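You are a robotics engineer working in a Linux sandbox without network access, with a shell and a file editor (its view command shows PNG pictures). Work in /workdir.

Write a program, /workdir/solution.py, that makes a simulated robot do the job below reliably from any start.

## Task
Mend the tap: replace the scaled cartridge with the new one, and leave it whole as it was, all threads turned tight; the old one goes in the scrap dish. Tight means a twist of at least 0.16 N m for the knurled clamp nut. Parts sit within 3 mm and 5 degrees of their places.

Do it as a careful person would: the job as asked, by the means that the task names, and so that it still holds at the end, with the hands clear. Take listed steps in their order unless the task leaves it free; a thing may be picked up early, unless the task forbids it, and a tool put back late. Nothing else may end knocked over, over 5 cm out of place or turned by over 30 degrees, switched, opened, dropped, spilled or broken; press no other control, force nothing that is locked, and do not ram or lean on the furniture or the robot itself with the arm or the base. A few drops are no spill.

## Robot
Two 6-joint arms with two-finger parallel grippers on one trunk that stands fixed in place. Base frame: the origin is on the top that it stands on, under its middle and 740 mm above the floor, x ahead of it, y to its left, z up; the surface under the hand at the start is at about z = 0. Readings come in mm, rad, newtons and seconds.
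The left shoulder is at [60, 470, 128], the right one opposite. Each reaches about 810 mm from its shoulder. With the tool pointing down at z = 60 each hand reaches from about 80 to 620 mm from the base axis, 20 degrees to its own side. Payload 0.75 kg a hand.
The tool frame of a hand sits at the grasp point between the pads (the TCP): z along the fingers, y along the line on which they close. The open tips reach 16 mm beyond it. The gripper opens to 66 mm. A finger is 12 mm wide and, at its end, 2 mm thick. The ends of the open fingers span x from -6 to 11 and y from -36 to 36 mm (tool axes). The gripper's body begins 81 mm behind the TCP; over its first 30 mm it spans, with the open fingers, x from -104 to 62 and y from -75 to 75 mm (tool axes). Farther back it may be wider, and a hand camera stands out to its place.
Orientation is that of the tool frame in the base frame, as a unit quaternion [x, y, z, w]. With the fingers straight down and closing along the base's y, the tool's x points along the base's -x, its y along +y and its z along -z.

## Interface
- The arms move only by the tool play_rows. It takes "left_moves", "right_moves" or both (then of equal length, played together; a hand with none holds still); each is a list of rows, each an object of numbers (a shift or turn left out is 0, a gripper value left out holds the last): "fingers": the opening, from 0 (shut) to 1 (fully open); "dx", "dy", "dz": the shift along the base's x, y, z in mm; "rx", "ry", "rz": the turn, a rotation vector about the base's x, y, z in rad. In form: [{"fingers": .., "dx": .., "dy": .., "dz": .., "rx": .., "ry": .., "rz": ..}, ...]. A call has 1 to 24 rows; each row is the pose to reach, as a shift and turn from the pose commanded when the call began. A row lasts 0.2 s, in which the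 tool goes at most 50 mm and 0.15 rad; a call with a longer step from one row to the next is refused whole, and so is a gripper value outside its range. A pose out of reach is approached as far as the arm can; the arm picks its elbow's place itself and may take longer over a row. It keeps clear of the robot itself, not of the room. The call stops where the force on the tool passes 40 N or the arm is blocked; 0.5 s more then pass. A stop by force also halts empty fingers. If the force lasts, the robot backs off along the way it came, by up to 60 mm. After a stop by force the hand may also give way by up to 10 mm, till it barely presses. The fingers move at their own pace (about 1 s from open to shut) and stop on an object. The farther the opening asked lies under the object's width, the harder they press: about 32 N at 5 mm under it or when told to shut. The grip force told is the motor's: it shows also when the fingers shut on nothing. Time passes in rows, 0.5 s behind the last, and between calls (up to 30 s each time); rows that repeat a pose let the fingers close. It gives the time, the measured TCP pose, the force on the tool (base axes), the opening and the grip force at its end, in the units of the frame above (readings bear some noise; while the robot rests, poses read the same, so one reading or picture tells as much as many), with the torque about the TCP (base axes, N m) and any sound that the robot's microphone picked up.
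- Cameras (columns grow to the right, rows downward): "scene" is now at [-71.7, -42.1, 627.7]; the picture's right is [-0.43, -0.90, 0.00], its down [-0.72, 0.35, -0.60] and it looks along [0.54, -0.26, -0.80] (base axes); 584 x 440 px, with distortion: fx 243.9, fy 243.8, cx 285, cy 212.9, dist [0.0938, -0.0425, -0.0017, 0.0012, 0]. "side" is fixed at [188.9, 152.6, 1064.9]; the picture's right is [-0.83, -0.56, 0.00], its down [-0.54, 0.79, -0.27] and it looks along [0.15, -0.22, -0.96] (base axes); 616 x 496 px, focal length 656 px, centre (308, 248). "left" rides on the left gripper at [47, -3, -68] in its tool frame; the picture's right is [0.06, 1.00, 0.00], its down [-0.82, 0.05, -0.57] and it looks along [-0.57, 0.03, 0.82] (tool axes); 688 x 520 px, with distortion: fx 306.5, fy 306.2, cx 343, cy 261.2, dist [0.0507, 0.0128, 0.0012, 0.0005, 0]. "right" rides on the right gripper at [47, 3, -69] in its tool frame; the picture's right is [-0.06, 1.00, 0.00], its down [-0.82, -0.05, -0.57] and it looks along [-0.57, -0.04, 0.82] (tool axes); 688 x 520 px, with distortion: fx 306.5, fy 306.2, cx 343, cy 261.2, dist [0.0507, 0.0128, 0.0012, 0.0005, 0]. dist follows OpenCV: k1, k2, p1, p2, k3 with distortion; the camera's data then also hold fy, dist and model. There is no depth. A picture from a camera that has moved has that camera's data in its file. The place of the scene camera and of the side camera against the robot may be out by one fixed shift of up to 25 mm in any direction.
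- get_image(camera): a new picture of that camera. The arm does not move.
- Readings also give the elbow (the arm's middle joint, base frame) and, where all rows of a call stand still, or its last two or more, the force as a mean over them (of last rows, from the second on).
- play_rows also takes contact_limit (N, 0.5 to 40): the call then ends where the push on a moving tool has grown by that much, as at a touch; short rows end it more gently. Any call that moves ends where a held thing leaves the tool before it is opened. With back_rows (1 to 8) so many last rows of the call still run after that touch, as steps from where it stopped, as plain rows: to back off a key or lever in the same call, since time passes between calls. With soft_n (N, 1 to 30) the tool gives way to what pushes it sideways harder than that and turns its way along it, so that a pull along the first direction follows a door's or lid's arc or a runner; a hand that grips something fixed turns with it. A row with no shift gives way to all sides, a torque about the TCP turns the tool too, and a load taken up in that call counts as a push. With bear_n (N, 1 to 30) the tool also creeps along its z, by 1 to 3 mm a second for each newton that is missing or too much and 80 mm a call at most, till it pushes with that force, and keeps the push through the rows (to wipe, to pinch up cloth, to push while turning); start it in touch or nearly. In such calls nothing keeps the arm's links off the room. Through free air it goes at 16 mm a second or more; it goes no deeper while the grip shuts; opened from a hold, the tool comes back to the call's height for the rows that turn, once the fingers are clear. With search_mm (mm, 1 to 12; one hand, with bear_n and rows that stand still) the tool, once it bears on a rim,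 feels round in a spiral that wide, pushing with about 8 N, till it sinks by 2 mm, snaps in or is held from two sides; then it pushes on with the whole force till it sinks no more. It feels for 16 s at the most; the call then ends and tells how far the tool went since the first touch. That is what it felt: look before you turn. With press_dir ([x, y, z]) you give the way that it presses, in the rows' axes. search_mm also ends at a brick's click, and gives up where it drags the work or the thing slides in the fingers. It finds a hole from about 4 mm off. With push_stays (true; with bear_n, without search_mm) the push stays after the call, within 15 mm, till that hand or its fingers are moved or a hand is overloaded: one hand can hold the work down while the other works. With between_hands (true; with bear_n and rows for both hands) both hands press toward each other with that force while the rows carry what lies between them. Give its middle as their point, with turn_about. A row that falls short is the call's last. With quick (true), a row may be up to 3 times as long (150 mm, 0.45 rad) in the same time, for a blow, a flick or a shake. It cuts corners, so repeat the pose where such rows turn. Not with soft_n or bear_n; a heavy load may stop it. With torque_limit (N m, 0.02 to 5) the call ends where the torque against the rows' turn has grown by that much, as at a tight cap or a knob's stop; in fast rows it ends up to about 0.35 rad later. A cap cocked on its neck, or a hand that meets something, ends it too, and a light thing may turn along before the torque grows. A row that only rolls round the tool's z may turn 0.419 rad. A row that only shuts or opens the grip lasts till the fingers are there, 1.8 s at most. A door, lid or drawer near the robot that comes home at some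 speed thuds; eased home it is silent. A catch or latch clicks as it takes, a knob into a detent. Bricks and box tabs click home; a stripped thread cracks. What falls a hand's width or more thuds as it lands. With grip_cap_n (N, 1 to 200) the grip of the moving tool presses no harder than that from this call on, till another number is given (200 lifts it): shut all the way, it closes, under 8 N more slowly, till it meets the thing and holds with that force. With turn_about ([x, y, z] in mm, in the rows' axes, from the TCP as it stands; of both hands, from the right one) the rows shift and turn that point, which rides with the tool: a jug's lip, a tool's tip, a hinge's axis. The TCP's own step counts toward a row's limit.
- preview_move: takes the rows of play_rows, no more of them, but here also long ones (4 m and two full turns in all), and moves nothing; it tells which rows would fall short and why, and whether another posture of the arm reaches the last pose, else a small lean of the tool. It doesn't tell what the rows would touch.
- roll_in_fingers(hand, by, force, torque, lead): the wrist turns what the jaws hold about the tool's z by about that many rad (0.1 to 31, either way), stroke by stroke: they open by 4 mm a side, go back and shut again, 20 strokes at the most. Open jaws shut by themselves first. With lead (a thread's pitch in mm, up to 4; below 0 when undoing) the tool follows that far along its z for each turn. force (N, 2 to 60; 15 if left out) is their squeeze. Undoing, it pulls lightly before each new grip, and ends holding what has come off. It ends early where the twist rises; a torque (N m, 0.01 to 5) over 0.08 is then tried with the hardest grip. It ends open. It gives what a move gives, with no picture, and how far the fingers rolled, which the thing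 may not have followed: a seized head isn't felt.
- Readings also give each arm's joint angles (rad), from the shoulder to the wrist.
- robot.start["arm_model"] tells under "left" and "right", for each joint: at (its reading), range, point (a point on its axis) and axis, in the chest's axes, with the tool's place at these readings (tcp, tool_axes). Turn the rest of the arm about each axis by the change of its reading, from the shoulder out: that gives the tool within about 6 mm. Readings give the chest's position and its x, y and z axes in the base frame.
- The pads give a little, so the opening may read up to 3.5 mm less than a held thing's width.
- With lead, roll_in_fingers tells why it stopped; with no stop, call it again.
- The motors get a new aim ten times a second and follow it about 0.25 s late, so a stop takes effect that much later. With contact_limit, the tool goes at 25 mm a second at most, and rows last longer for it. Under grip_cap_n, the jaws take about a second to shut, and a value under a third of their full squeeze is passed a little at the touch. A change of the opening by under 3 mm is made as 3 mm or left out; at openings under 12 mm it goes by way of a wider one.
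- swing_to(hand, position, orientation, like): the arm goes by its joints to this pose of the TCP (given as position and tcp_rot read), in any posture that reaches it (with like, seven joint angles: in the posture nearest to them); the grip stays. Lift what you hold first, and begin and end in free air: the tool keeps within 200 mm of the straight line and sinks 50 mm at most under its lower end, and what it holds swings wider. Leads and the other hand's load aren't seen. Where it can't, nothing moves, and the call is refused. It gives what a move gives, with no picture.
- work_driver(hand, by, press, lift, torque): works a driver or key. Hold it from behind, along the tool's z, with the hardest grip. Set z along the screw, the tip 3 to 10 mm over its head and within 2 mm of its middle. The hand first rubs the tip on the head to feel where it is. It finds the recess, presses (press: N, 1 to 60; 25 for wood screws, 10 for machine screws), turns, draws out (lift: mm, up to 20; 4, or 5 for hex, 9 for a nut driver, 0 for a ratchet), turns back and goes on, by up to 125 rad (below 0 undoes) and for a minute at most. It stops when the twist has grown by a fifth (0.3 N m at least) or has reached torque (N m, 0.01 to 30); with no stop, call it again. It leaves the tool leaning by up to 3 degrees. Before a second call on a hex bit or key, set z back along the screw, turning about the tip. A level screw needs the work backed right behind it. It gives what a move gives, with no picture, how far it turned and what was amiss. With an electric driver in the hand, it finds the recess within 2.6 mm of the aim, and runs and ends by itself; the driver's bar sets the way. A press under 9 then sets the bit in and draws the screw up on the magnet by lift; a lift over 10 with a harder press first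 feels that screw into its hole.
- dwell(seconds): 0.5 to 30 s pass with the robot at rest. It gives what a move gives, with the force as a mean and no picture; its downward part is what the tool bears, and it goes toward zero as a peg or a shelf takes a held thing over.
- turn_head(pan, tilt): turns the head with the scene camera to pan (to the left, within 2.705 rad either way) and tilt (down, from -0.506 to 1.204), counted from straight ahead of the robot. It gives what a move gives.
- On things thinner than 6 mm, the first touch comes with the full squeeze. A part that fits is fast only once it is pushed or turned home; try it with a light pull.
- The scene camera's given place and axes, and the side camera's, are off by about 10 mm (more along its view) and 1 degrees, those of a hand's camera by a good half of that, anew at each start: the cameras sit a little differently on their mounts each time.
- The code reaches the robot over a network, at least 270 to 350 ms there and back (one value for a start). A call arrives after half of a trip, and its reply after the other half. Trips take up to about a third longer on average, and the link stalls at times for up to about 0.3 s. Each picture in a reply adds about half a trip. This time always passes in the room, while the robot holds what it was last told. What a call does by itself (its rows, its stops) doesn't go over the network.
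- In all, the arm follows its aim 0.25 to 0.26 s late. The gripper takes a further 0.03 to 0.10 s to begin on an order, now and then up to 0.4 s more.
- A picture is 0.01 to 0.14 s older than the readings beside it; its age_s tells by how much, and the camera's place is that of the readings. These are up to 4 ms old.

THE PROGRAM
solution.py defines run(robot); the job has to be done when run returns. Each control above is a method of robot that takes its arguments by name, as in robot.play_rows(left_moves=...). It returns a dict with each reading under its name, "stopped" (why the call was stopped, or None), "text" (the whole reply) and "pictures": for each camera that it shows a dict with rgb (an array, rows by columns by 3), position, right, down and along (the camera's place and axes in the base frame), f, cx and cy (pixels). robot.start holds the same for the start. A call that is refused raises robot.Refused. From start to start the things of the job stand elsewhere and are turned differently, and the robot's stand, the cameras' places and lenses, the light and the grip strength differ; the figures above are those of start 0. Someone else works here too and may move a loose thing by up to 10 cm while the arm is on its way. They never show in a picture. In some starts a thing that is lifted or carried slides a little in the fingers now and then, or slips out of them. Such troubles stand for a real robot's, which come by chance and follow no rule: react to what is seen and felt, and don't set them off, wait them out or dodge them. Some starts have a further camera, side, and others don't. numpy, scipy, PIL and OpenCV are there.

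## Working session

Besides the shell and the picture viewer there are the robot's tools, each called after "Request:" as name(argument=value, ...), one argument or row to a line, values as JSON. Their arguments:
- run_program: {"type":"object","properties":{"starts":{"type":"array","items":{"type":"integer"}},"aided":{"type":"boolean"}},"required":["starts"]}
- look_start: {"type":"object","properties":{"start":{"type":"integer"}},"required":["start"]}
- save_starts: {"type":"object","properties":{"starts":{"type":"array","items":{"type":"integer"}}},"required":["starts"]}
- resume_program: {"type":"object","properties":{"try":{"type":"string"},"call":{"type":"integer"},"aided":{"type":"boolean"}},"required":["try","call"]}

Start 0 reads:
t: 0.0
left_position: [300.5, 470.4, 324.5]
left_tcp_rot: [0.0, 1.0, -0.001, -0.006]
left_wrist_force: [-0.4, 0.3, 0.2]
left_moment: [0.03, -0.01, 0.01]
left_gripper_width: 66.0
left_finger_force: 0.1
left_joint angles: [-0.003, -0.333, 0.0, 1.588, 0.002, 1.901, -0.003]
left_elbow: [18.0, 469.8, 430.8]
right_position: [300.0, -185.8, 313.2]
right_tcp_rot: [-0.002, 1.0, -0.005, -0.004]
right_wrist_force: [0.3, 1.1, -0.2]
right_moment: [0.06, -0.02, 0.02]
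right_gripper_width: 66.0
right_finger_force: 0.0
right_joint angles: [0.871, 0.101, 0.0, 1.157, 0.0, 1.897, 0.866]
right_elbow: [117.0, -402.0, 421.0]
chest position: [0.1, 0.2, 128.0]
chest axes: [[1.0, -0.0004, 0.0], [0.0004, 1.0, 0.0], [0.0, 0.0, 1.0]]
head pan, tilt: [-0.445, 0.93]
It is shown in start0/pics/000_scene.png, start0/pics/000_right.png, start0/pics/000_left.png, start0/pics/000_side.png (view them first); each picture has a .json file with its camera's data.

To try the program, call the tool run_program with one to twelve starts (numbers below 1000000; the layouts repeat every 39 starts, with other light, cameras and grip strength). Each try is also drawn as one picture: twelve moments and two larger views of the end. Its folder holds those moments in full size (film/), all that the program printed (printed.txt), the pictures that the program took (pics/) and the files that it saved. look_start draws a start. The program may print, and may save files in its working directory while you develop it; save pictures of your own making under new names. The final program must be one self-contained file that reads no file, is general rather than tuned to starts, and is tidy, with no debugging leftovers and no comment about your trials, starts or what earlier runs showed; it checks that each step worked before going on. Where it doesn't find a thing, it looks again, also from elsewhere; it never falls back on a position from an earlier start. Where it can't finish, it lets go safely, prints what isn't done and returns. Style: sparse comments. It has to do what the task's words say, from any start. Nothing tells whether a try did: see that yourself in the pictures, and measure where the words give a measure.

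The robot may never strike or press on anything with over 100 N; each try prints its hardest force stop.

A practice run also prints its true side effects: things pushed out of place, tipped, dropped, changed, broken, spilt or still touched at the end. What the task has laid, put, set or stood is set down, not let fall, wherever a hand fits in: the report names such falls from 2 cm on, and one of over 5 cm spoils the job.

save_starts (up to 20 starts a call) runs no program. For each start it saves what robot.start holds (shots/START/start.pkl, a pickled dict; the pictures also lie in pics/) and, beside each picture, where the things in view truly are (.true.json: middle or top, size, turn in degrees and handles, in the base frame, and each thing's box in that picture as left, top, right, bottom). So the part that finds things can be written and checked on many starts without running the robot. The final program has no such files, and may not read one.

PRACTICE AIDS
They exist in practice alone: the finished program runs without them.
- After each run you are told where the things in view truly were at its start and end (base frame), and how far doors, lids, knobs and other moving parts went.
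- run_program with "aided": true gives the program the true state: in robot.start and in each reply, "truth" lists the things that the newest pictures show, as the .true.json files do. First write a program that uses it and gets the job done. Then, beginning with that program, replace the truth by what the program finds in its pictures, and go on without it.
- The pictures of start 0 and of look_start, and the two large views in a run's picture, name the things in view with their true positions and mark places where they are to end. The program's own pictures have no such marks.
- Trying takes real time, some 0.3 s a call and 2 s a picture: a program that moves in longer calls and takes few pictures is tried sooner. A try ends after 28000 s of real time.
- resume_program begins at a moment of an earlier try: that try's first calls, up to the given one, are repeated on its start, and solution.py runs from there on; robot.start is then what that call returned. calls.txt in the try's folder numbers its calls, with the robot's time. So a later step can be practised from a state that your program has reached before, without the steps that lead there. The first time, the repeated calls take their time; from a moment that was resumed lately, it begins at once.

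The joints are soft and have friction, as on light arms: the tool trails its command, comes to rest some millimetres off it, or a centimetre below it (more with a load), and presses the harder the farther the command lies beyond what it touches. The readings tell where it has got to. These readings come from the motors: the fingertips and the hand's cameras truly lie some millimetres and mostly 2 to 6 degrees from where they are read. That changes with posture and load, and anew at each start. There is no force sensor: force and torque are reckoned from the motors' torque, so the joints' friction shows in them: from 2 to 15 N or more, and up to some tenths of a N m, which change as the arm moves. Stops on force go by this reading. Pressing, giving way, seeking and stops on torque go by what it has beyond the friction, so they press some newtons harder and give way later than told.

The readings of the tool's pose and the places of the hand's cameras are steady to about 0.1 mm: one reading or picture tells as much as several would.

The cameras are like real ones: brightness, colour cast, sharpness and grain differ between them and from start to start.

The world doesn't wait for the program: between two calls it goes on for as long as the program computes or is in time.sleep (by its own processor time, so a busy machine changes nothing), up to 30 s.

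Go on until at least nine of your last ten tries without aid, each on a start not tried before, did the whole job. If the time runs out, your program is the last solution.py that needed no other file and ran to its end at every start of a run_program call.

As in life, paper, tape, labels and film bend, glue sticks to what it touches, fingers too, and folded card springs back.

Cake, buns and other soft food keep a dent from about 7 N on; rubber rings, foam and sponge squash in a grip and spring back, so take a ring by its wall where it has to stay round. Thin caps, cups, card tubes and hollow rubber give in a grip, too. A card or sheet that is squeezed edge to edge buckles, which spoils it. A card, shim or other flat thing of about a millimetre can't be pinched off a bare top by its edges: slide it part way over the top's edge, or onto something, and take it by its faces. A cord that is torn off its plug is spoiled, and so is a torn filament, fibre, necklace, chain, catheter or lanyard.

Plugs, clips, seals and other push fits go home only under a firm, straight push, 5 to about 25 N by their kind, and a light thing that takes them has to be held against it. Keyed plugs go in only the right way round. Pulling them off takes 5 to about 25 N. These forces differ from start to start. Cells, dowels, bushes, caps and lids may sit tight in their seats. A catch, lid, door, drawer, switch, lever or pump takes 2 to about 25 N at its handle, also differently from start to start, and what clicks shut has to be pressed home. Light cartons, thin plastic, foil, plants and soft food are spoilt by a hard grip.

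```bash
cd /workdir; ls -laR . | head -100; cat start0/pics/*.json; nproc; free -g; python3 -V
```

```text
.:
total 16
drwxr-xr-x  4 agent agent 4096 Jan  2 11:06 .
drwxr-xr-x 22 root  root  4096 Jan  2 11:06 ..
drwxr-xr-x  2 agent agent 4096 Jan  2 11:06 pics
drwxr-xr-x  3 agent agent 4096 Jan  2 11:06 start0

./pics:
total 8
drwxr-xr-x 2 agent agent 4096 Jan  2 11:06 .
drwxr-xr-x 4 agent agent 4096 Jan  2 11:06 ..

./start0:
total 12
drwxr-xr-x 3 agent agent 4096 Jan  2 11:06 .
drwxr-xr-x 4 agent agent 4096 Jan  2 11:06 ..
drwxr-xr-x 2 agent agent 4096 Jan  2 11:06 pics

./start0/pics:
total 1728
drwxr-xr-x 2 agent agent   4096 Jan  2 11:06 .
drwxr-xr-x 3 agent agent   4096 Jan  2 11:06 ..
-rw-r--r-- 1 agent agent    272 Jan  1  1970 000_left.json
-rw-r--r-- 1 agent agent 387234 Jan  1  1970 000_left.png
-rw-r--r-- 1 agent agent    275 Jan  1  1970 000_right.json
-rw-r--r-- 1 agent agent 404126 Jan  1  1970 000_right.png
-rw-r--r-- 1 agent agent    275 Jan  1  1970 000_scene.json
-rw-r--r-- 1 agent agent 443688 Jan  1  1970 000_scene.png
-rw-r--r-- 1 agent agent    196 Jan  1  1970 000_side.json
-rw-r--r-- 1 agent agent 500718 Jan  1  1970 000_side.png
{"position": [255.5, 466.6, 392.9], "right": [-0.0591, 0.9982, 0.0003], "down": [0.8245, 0.0487, 0.5637], "along": [0.5628, 0.0335, -0.8259], "f": 306.5, "cx": 343.0, "cy": 261.2, "fy": 306.2, "dist": [0.0507, 0.0128, 0.0012, 0.0005, 0], "model": "radial", "age_s": 0.037}{"position": [252.9, -182.5, 381.9], "right": [0.0574, 0.9983, -0.0105], "down": [0.8215, -0.0412, 0.5687], "along": [0.5673, -0.0413, -0.8225], "f": 306.5, "cx": 343.0, "cy": 261.2, "fy": 306.2, "dist": [0.0507, 0.0128, 0.0012, 0.0005, 0], "model": "radial", "age_s": 0.017}{"position": [-71.7, -42.1, 627.7], "right": [-0.4311, -0.9023, 0.0], "down": [-0.7231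, 0.3455, -0.5982], "along": [0.5398, -0.2579, -0.8013], "f": 243.9, "cx": 285.0, "cy": 212.9, "fy": 243.8, "dist": [0.0938, -0.0425, -0.0017, 0.0012, 0], "model": "radial", "age_s": 0.044}{"position": [188.9, 152.6, 1064.9], "right": [-0.8253, -0.5646, 0.0], "down": [-0.5434, 0.7944, -0.2714], "along": [0.1533, -0.224, -0.9625], "f": 655.5, "cx": 308.0, "cy": 248.0, "age_s": 0.019}2
               total        used        free      shared  buff/cache   available
Mem:               3           0           3           0           0           3
Swap:              0           0           0
Python 3.13.15
```

View /workdir/start0/pics/000_scene.png

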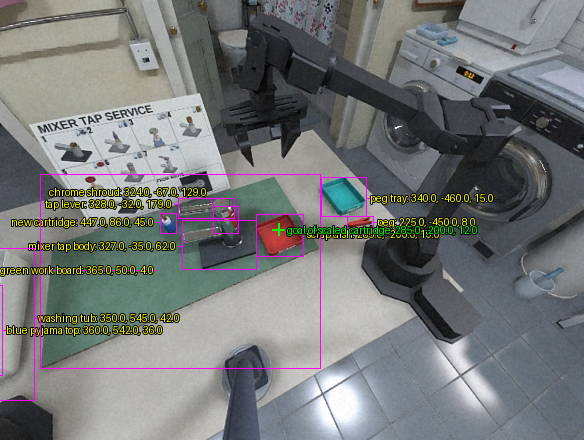

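View /workdir/start0/pics/000_right.png

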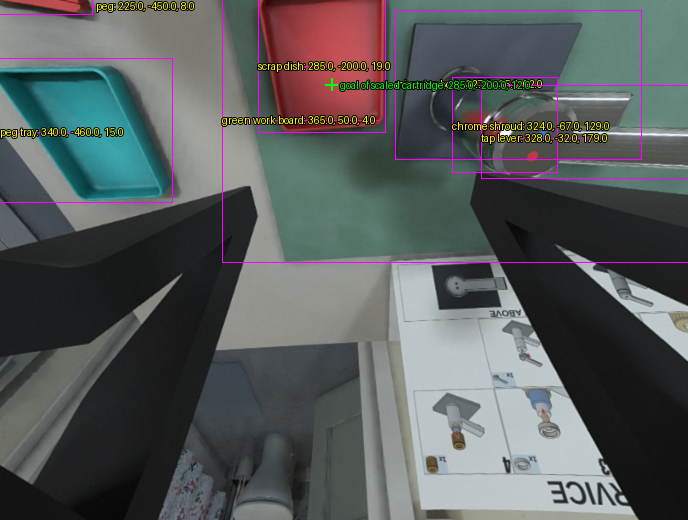

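View /workdir/start0/pics/000_left.png

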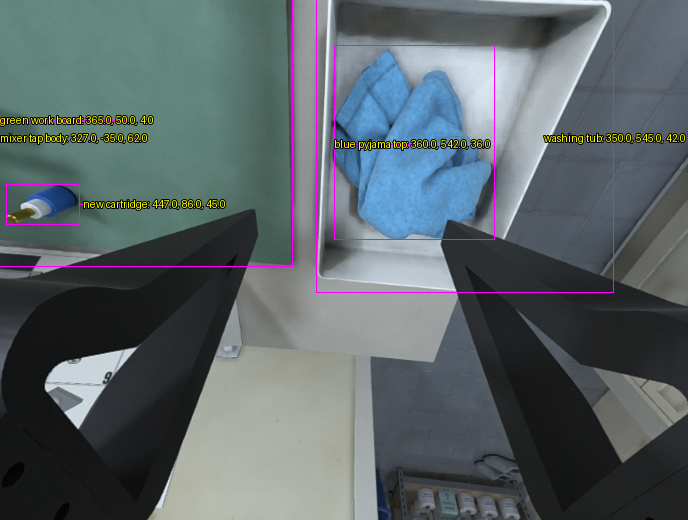

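View /workdir/start0/pics/000_side.png

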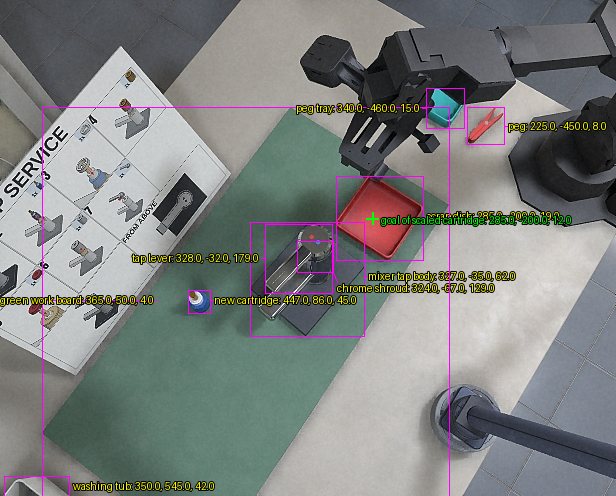

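Request:
save_starts(
  starts=[0,1,2,3,4,5,6,7,8,9,10,11,12,13,14,15,16,17,18,19],
)

```text
shots/0: start.pkl, pics/000_scene.true.json, pics/000_right.true.json, pics/000_left.true.json, pics/000_side.true.json
shots/1: start.pkl, pics/000_scene.true.json, pics/000_right.true.json, pics/000_left.true.json, pics/000_side.true.json
shots/2: start.pkl, pics/000_scene.true.json, pics/000_right.true.json, pics/000_left.true.json, pics/000_side.true.json
shots/3: start.pkl, pics/000_scene.true.json, pics/000_right.true.json, pics/000_left.true.json, pics/000_side.true.json
shots/4: start.pkl, pics/000_scene.true.json, pics/000_right.true.json, pics/000_left.true.json, pics/000_side.true.json
shots/5: start.pkl, pics/000_scene.true.json, pics/000_right.true.json, pics/000_left.true.json, pics/000_side.true.json
shots/6: start.pkl, pics/000_scene.true.json, pics/000_right.true.json, pics/000_left.true.json, pics/000_side.true.json
shots/7: start.pkl, pics/000_scene.true.json, pics/000_right.true.json, pics/000_left.true.json, pics/000_side.true.json
shots/8: start.pkl, pics/000_scene.true.json, pics/000_right.true.json, pics/000_left.true.json, pics/000_side.true.json
shots/9: start.pkl, pics/000_scene.true.json, pics/000_right.true.json, pics/000_left.true.json, pics/000_side.true.json
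shots/10: start.pkl, pics/000_scene.true.json, pics/000_right.true.json, pics/000_left.true.json, pics/000_side.true.json
shots/11: start.pkl, pics/000_scene.true.json, pics/000_right.true.json, pics/000_left.true.json, pics/000_side.true.json
shots/12: start.pkl, pics/000_scene.true.json, pics/000_right.true.json, pics/000_left.true.json, pics/000_side.true.json
shots/13: start.pkl, pics/000_scene.true.json, pics/000_right.true.json, pics/000_left.true.json, pics/000_side.true.json
shots/14: start.pkl, pics/000_scene.true.json, pics/000_right.true.json, pics/000_left.true.json, pics/000_side.true.json
shots/15: start.pkl, pics/000_scene.true.json, pics/000_right.true.json, pics/000_left.true.json, pics/000_side.true.json
shots/16: start.pkl, pics/000_scene.true.json, pics/000_right.true.json, pics/000_left.true.json, pics/000_side.true.json
shots/17: start.pkl, pics/000_scene.true.json, pics/000_right.true.json, pics/000_left.true.json, pics/000_side.true.json
shots/18: start.pkl, pics/000_scene.true.json, pics/000_right.true.json, pics/000_left.true.json, pics/000_side.true.json
shots/19: start.pkl, pics/000_scene.true.json, pics/000_right.true.json, pics/000_left.true.json, pics/000_side.true.json
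```

```bash
cd /workdir; ls -R shots/0; cat shots/0/pics/000_scene.true.json; echo; python3 -c "
import pickle,pprint
s=pickle.load(open('shots/0/start.pkl','rb'))
for k,v in s.items():
    if k=='pictures':
        for c,p in v.items(): print(c,{a:(b if a!='rgb' else b.shape) for a,b in p.items()})
    else: pprint.pprint({k:v},width=200)
"; pip list 2>/dev/null
```

```text
shots/0:
pics
start.pkl

shots/0/pics:
000_left.json
000_left.png
000_left.true.json
000_right.json
000_right.png
000_right.true.json
000_scene.json
000_scene.png
000_scene.true.json
000_side.json
000_side.png
000_side.true.json
{"time_s": 0.0, "things": [{"name": "mixer tap body", "centre": [327.0, -35.0, 62.0], "size": [175.0, 120.0, 108.0], "yaw": -96.0, "tilt": 0, "foot_top_z": [8.0, 116.0], "box": [182, 220, 256, 269]}, {"name": "new cartridge", "centre": [447.0, 86.0, 45.0], "size": [30.0, 30.0, 74.0], "yaw": 37.0, "tilt": 0, "foot_top_z": [8.0, 82.0], "box": [160, 213, 176, 233]}, {"name": "chrome shroud", "centre": [324.0, -67.0, 129.0], "size": [52.0, 52.0, 61.0], "yaw": -96.0, "tilt": 0, "foot_top_z": [98.0, 160.0], "box": [213, 206, 238, 233]}, {"name": "tap lever", "centre": [328.0, -32.0, 179.0], "size": [120.0, 48.0, 38.0], "yaw": -96.0, "tilt": 0, "foot_top_z": [160.0, 198.0], "box": [178, 198, 234, 218]}, {"name": "scrap dish", "top": [285.0, -200.0, 12.0], "size": [100.0, 100.0], "yaw": -90.0}, {"name": "scrap dish", "centre": [285.0, -200.0, 19.0], "size": [110.0, 110.0, 22.0], "yaw": -90.0, "tilt": 0, "foot_top_z": [8.0, 30.0], "box": [256, 214, 303, 256]}, {"name": "blue pyjama top", "centre": [360.0, 542.0, 36.0], "corners": [[307.0, 445.0, 28.0], [459.0, 612.0, 8.0], [411.0, 642.0, 8.0], [242.0, 494.0, 13.0]], "top_z": 115.0, "own_corners": [[355.0, 621.0, 5.0], [364.0, 549.0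, 5.0], [261.0, 492.0, 5.0], [436.0, 596.0, 5.0]], "lies_open": 0.2, "neck": [338.0, 458.0, 9.0], "box": [-40, 285, 2, 375]}, {"name": "washing tub", "centre": [350.0, 545.0, 42.0], "size": [286.0, 216.0, 84.0], "yaw": 180.0, "tilt": 0, "foot_top_z": [0.0, 84.0], "box": [-41, 248, 34, 400]}, {"name": "green work board", "centre": [365.0, 50.0, 4.0], "size": [680.0, 330.0, 8.0], "yaw": -90.0, "tilt": 0, "foot_top_z": [0.0, 8.0], "box": [40, 174, 320, 368]}, {"name": "peg tray", "centre": [340.0, -460.0, 15.0], "size": [100.0, 130.0, 30.0], "yaw": -90.0, "tilt": 0, "foot_top_z": [0.0, 30.0], "box": [321, 177, 366, 216]}, {"name": "peg", "centre": [225.0, -450.0, 8.0], "size": [78.0, 20.0, 16.0], "yaw": -100.0, "tilt": 0, "foot_top_z": [0.0, 16.0], "box": [347, 216, 373, 228]}]}
{'stopped': None}
{'text': 't: 0.0\n'
         'left_position: [300.5, 470.4, 324.5]\n'
         'left_tcp_rot: [0.0, 1.0, -0.001, -0.006]\n'
         'left_wrist_force: [-0.4, 0.3, 0.2]\n'
         'left_moment: [0.03, -0.01, 0.01]\n'
         'left_gripper_width: 66.0\n'
         'left_finger_force: 0.1\n'
         'left_joint angles: [-0.003, -0.333, 0.0, 1.588, 0.002, 1.901, -0.003]\n'
         'left_elbow: [18.0, 469.8, 430.8]\n'
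         'right_position: [300.0, -185.8, 313.2]\n'
         'right_tcp_rot: [-0.002, 1.0, -0.005, -0.004]\n'
         'right_wrist_force: [0.3, 1.1, -0.2]\n'
         'right_moment: [0.06, -0.02, 0.02]\n'
         'right_gripper_width: 66.0\n'
         'right_finger_force: 0.0\n'
         'right_joint angles: [0.871, 0.101, 0.0, 1.157, 0.0, 1.897, 0.866]\n'
         'right_elbow: [117.0, -402.0, 421.0]\n'
         'chest position: [0.1, 0.2, 128.0]\n'
         'chest axes: [[1.0, -0.0004, 0.0], [0.0004, 1.0, 0.0], [0.0, 0.0, 1.0]]\n'
         'head pan, tilt: [-0.445, 0.93]'}
{'t': 0.0}
{'left_position': [300.5, 470.4, 324.5]}
{'left_tcp_rot': [0.0, 1.0, -0.001, -0.006]}
{'left_wrist_force': [-0.4, 0.3, 0.2]}
{'left_moment': [0.03, -0.01, 0.01]}
{'left_gripper_width': 66.0}
{'left_finger_force': 0.1}
{'left_joint angles': [-0.003, -0.333, 0.0, 1.588, 0.002, 1.901, -0.003]}
{'left_elbow': [18.0, 469.8, 430.8]}
{'right_position': [300.0, -185.8, 313.2]}
{'right_tcp_rot': [-0.002, 1.0, -0.005, -0.004]}
{'right_wrist_force': [0.3, 1.1, -0.2]}
{'right_moment': [0.06, -0.02, 0.02]}
{'right_gripper_width': 66.0}
{'right_finger_force': 0.0}
{'right_joint angles': [0.871, 0.101, 0.0, 1.157, 0.0, 1.897, 0.866]}
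{'right_elbow': [117.0, -402.0, 421.0]}
{'chest position': [0.1, 0.2, 128.0]}
{'chest axes': [[1.0, -0.0004, 0.0], [0.0004, 1.0, 0.0], [0.0, 0.0, 1.0]]}
{'head pan, tilt': [-0.445, 0.93]}
scene {'position': array([-71.7, -42.1, 627.7]), 'right': array([-0.4311, -0.9023,  0.    ]), 'down': array([-0.7231,  0.3455, -0.5982]), 'along': array([ 0.5398, -0.2579, -0.8013]), 'f': 243.9, 'cx': 285.0, 'cy': 212.9, 'fy': 243.8, 'dist': array([ 0.0938, -0.0425, -0.0017,  0.0012,  0.    ]), 'model': 'radial', 'age_s': 0.044, 'rgb': (440, 584, 3)}
right {'position': array([ 252.9, -182.5,  381.9]), 'right': array([ 0.0574,  0.9983, -0.0105]), 'down': array([ 0.8215, -0.0412,  0.5687]), 'along': array([ 0.5673, -0.0413, -0.8225]), 'f': 306.5, 'cx': 343.0, 'cy': 261.2, 'fy': 306.2, 'dist': array([0.0507, 0.0128, 0.0012, 0.0005, 0.    ]), 'model': 'radial', 'age_s': 0.017, 'rgb': (520, 688, 3)}
left {'position': array([255.5, 466.6, 392.9]), 'right': array([-5.910e-02,  9.982e-01,  3.000e-04]), 'down': array([0.8245, 0.0487, 0.5637]), 'along': array([ 0.5628,  0.0335, -0.8259]), 'f': 306.5, 'cx': 343.0, 'cy': 261.2, 'fy': 306.2, 'dist': array([0.0507, 0.0128, 0.0012, 0.0005, 0.    ]), 'model': 'radial', 'age_s': 0.037, 'rgb': (520, 688, 3)}
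side {'position': array([ 188.9,  152.6, 1064.9]), 'right': array([-0.8253, -0.5646,  0.    ]), 'down': array([-0.5434,  0.7944, -0.2714]), 'along': array([ 0.1533, -0.224 , -0.9625]), 'f': 655.5, 'cx': 308.0, 'cy': 248.0, 'age_s': 0.019, 'rgb': (496, 616, 3)}
{'arm_model': {'left': {'at': [-0.00349, -0.33371, 0.00017, 1.58842, 0.00157, 1.90066, -0.00367],
                        'axis': [[0.0, 0.0, -1.0], [-0.0036, 1.0, 0.0], [0.0, 0.0, 0.0], [-0.0036, 1.0, 0.0], [-0.9504, -0.0034, -0.3109], [-0.0031, 1.0, -0.0016], [0.0138, 0.0016, 0.9999]],
                        'point': [[60.0, 470.0, -48.0], [60.0, 470.0, 0.0], [60.0, 470.0, 0.0], [18.0, 469.9, 303.0], [208.1, 470.5, 365.2], [303.1, 470.9, 396.3], [301.7, 470.7, 291.5]],
                        'range': [[-3.05433, 3.05433], [-1.81514, 1.22173], [0.0, 0.0], [0.03491, 3.10669], [-3.05433, 3.05433], [-1.8326, 2.19911], [-3.05433, 3.05433]],
                        'slides': [False, False, False, False, False, False, False],
                        'tcp': [300.5, 470.5, 196.5],
                        'tool_axes': [[-0.9999, -0.0001, 0.013], [-0.0002, 1.0, -0.0016], [-0.013, -0.0016, -0.9999]]},
               'right': {'at': [0.87005, 0.10053, 0.0, 1.1575, -0.0007, 1.89752, 0.86568],
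                         'axis': [[0.0, 0.0, 1.0], [-0.7644, 0.6448, 0.0], [0.0, 0.0, 0.0], [-0.7644, 0.6448, 0.0], [0.6135, 0.7273, 0.3077], [-0.7642, 0.6449, -0.0006], [-0.0085, -0.011, -0.9999]],
                         'point': [[60.0, -470.0, -48.0], [60.0, -470.0, 0.0], [60.0, -470.0, 0.0], [117.6, -401.7, 292.5], [240.3, -256.2, 354.1], [301.7, -183.5, 384.8], [300.8, -184.7, 280.1]],
                         'range': [[-3.05433, 3.05433], [-1.81514, 1.22173], [0.0, 0.0], [0.03491, 3.10669], [-3.05433, 3.05433], [-1.8326, 2.19911], [-3.05433, 3.05433]],
                         'slides': [False, False, False, False, False, False, False],
                         'tcp': [300.0, -185.7, 185.1],
                         'tool_axes': [[-1.0, -0.0033, 0.0078], [-0.0034, 0.9999, -0.011], [-0.0077, -0.011, -0.9999]]}}}
```

Request:
save_starts(
  starts=[20,21,22,23,24,25,26,27,28,29,30,31,32,33,34,35,36,37,38],
)

```text
shots/20: start.pkl, pics/000_scene.true.json, pics/000_right.true.json, pics/000_left.true.json, pics/000_side.true.json
shots/21: start.pkl, pics/000_scene.true.json, pics/000_right.true.json, pics/000_left.true.json, pics/000_side.true.json
shots/22: start.pkl, pics/000_scene.true.json, pics/000_right.true.json, pics/000_left.true.json, pics/000_side.true.json
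shots/23: start.pkl, pics/000_scene.true.json, pics/000_right.true.json, pics/000_left.true.json, pics/000_side.true.json
shots/24: start.pkl, pics/000_scene.true.json, pics/000_right.true.json, pics/000_left.true.json, pics/000_side.true.json
shots/25: start.pkl, pics/000_scene.true.json, pics/000_right.true.json, pics/000_left.true.json, pics/000_side.true.json
shots/26: start.pkl, pics/000_scene.true.json, pics/000_right.true.json, pics/000_left.true.json, pics/000_side.true.json
shots/27: start.pkl, pics/000_scene.true.json, pics/000_right.true.json, pics/000_left.true.json, pics/000_side.true.json
shots/28: start.pkl, pics/000_scene.true.json, pics/000_right.true.json, pics/000_left.true.json, pics/000_side.true.json
shots/29: start.pkl, pics/000_scene.true.json, pics/000_right.true.json, pics/000_left.true.json, pics/000_side.true.json
shots/30: start.pkl, pics/000_scene.true.json, pics/000_right.true.json, pics/000_left.true.json, pics/000_side.true.json
shots/31: start.pkl, pics/000_scene.true.json, pics/000_right.true.json, pics/000_left.true.json, pics/000_side.true.json
shots/32: start.pkl, pics/000_scene.true.json, pics/000_right.true.json, pics/000_left.true.json, pics/000_side.true.json
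shots/33: start.pkl, pics/000_scene.true.json, pics/000_right.true.json, pics/000_left.true.json, pics/000_side.true.json
shots/34: start.pkl, pics/000_scene.true.json, pics/000_right.true.json, pics/000_left.true.json, pics/000_side.true.json
shots/35: start.pkl, pics/000_scene.true.json, pics/000_right.true.json, pics/000_left.true.json, pics/000_side.true.json
shots/36: start.pkl, pics/000_scene.true.json, pics/000_right.true.json, pics/000_left.true.json, pics/000_side.true.json
shots/37: start.pkl, pics/000_scene.true.json, pics/000_right.true.json, pics/000_left.true.json, pics/000_side.true.json
shots/38: start.pkl, pics/000_scene.true.json, pics/000_right.true.json, pics/000_left.true.json, pics/000_side.true.json
```

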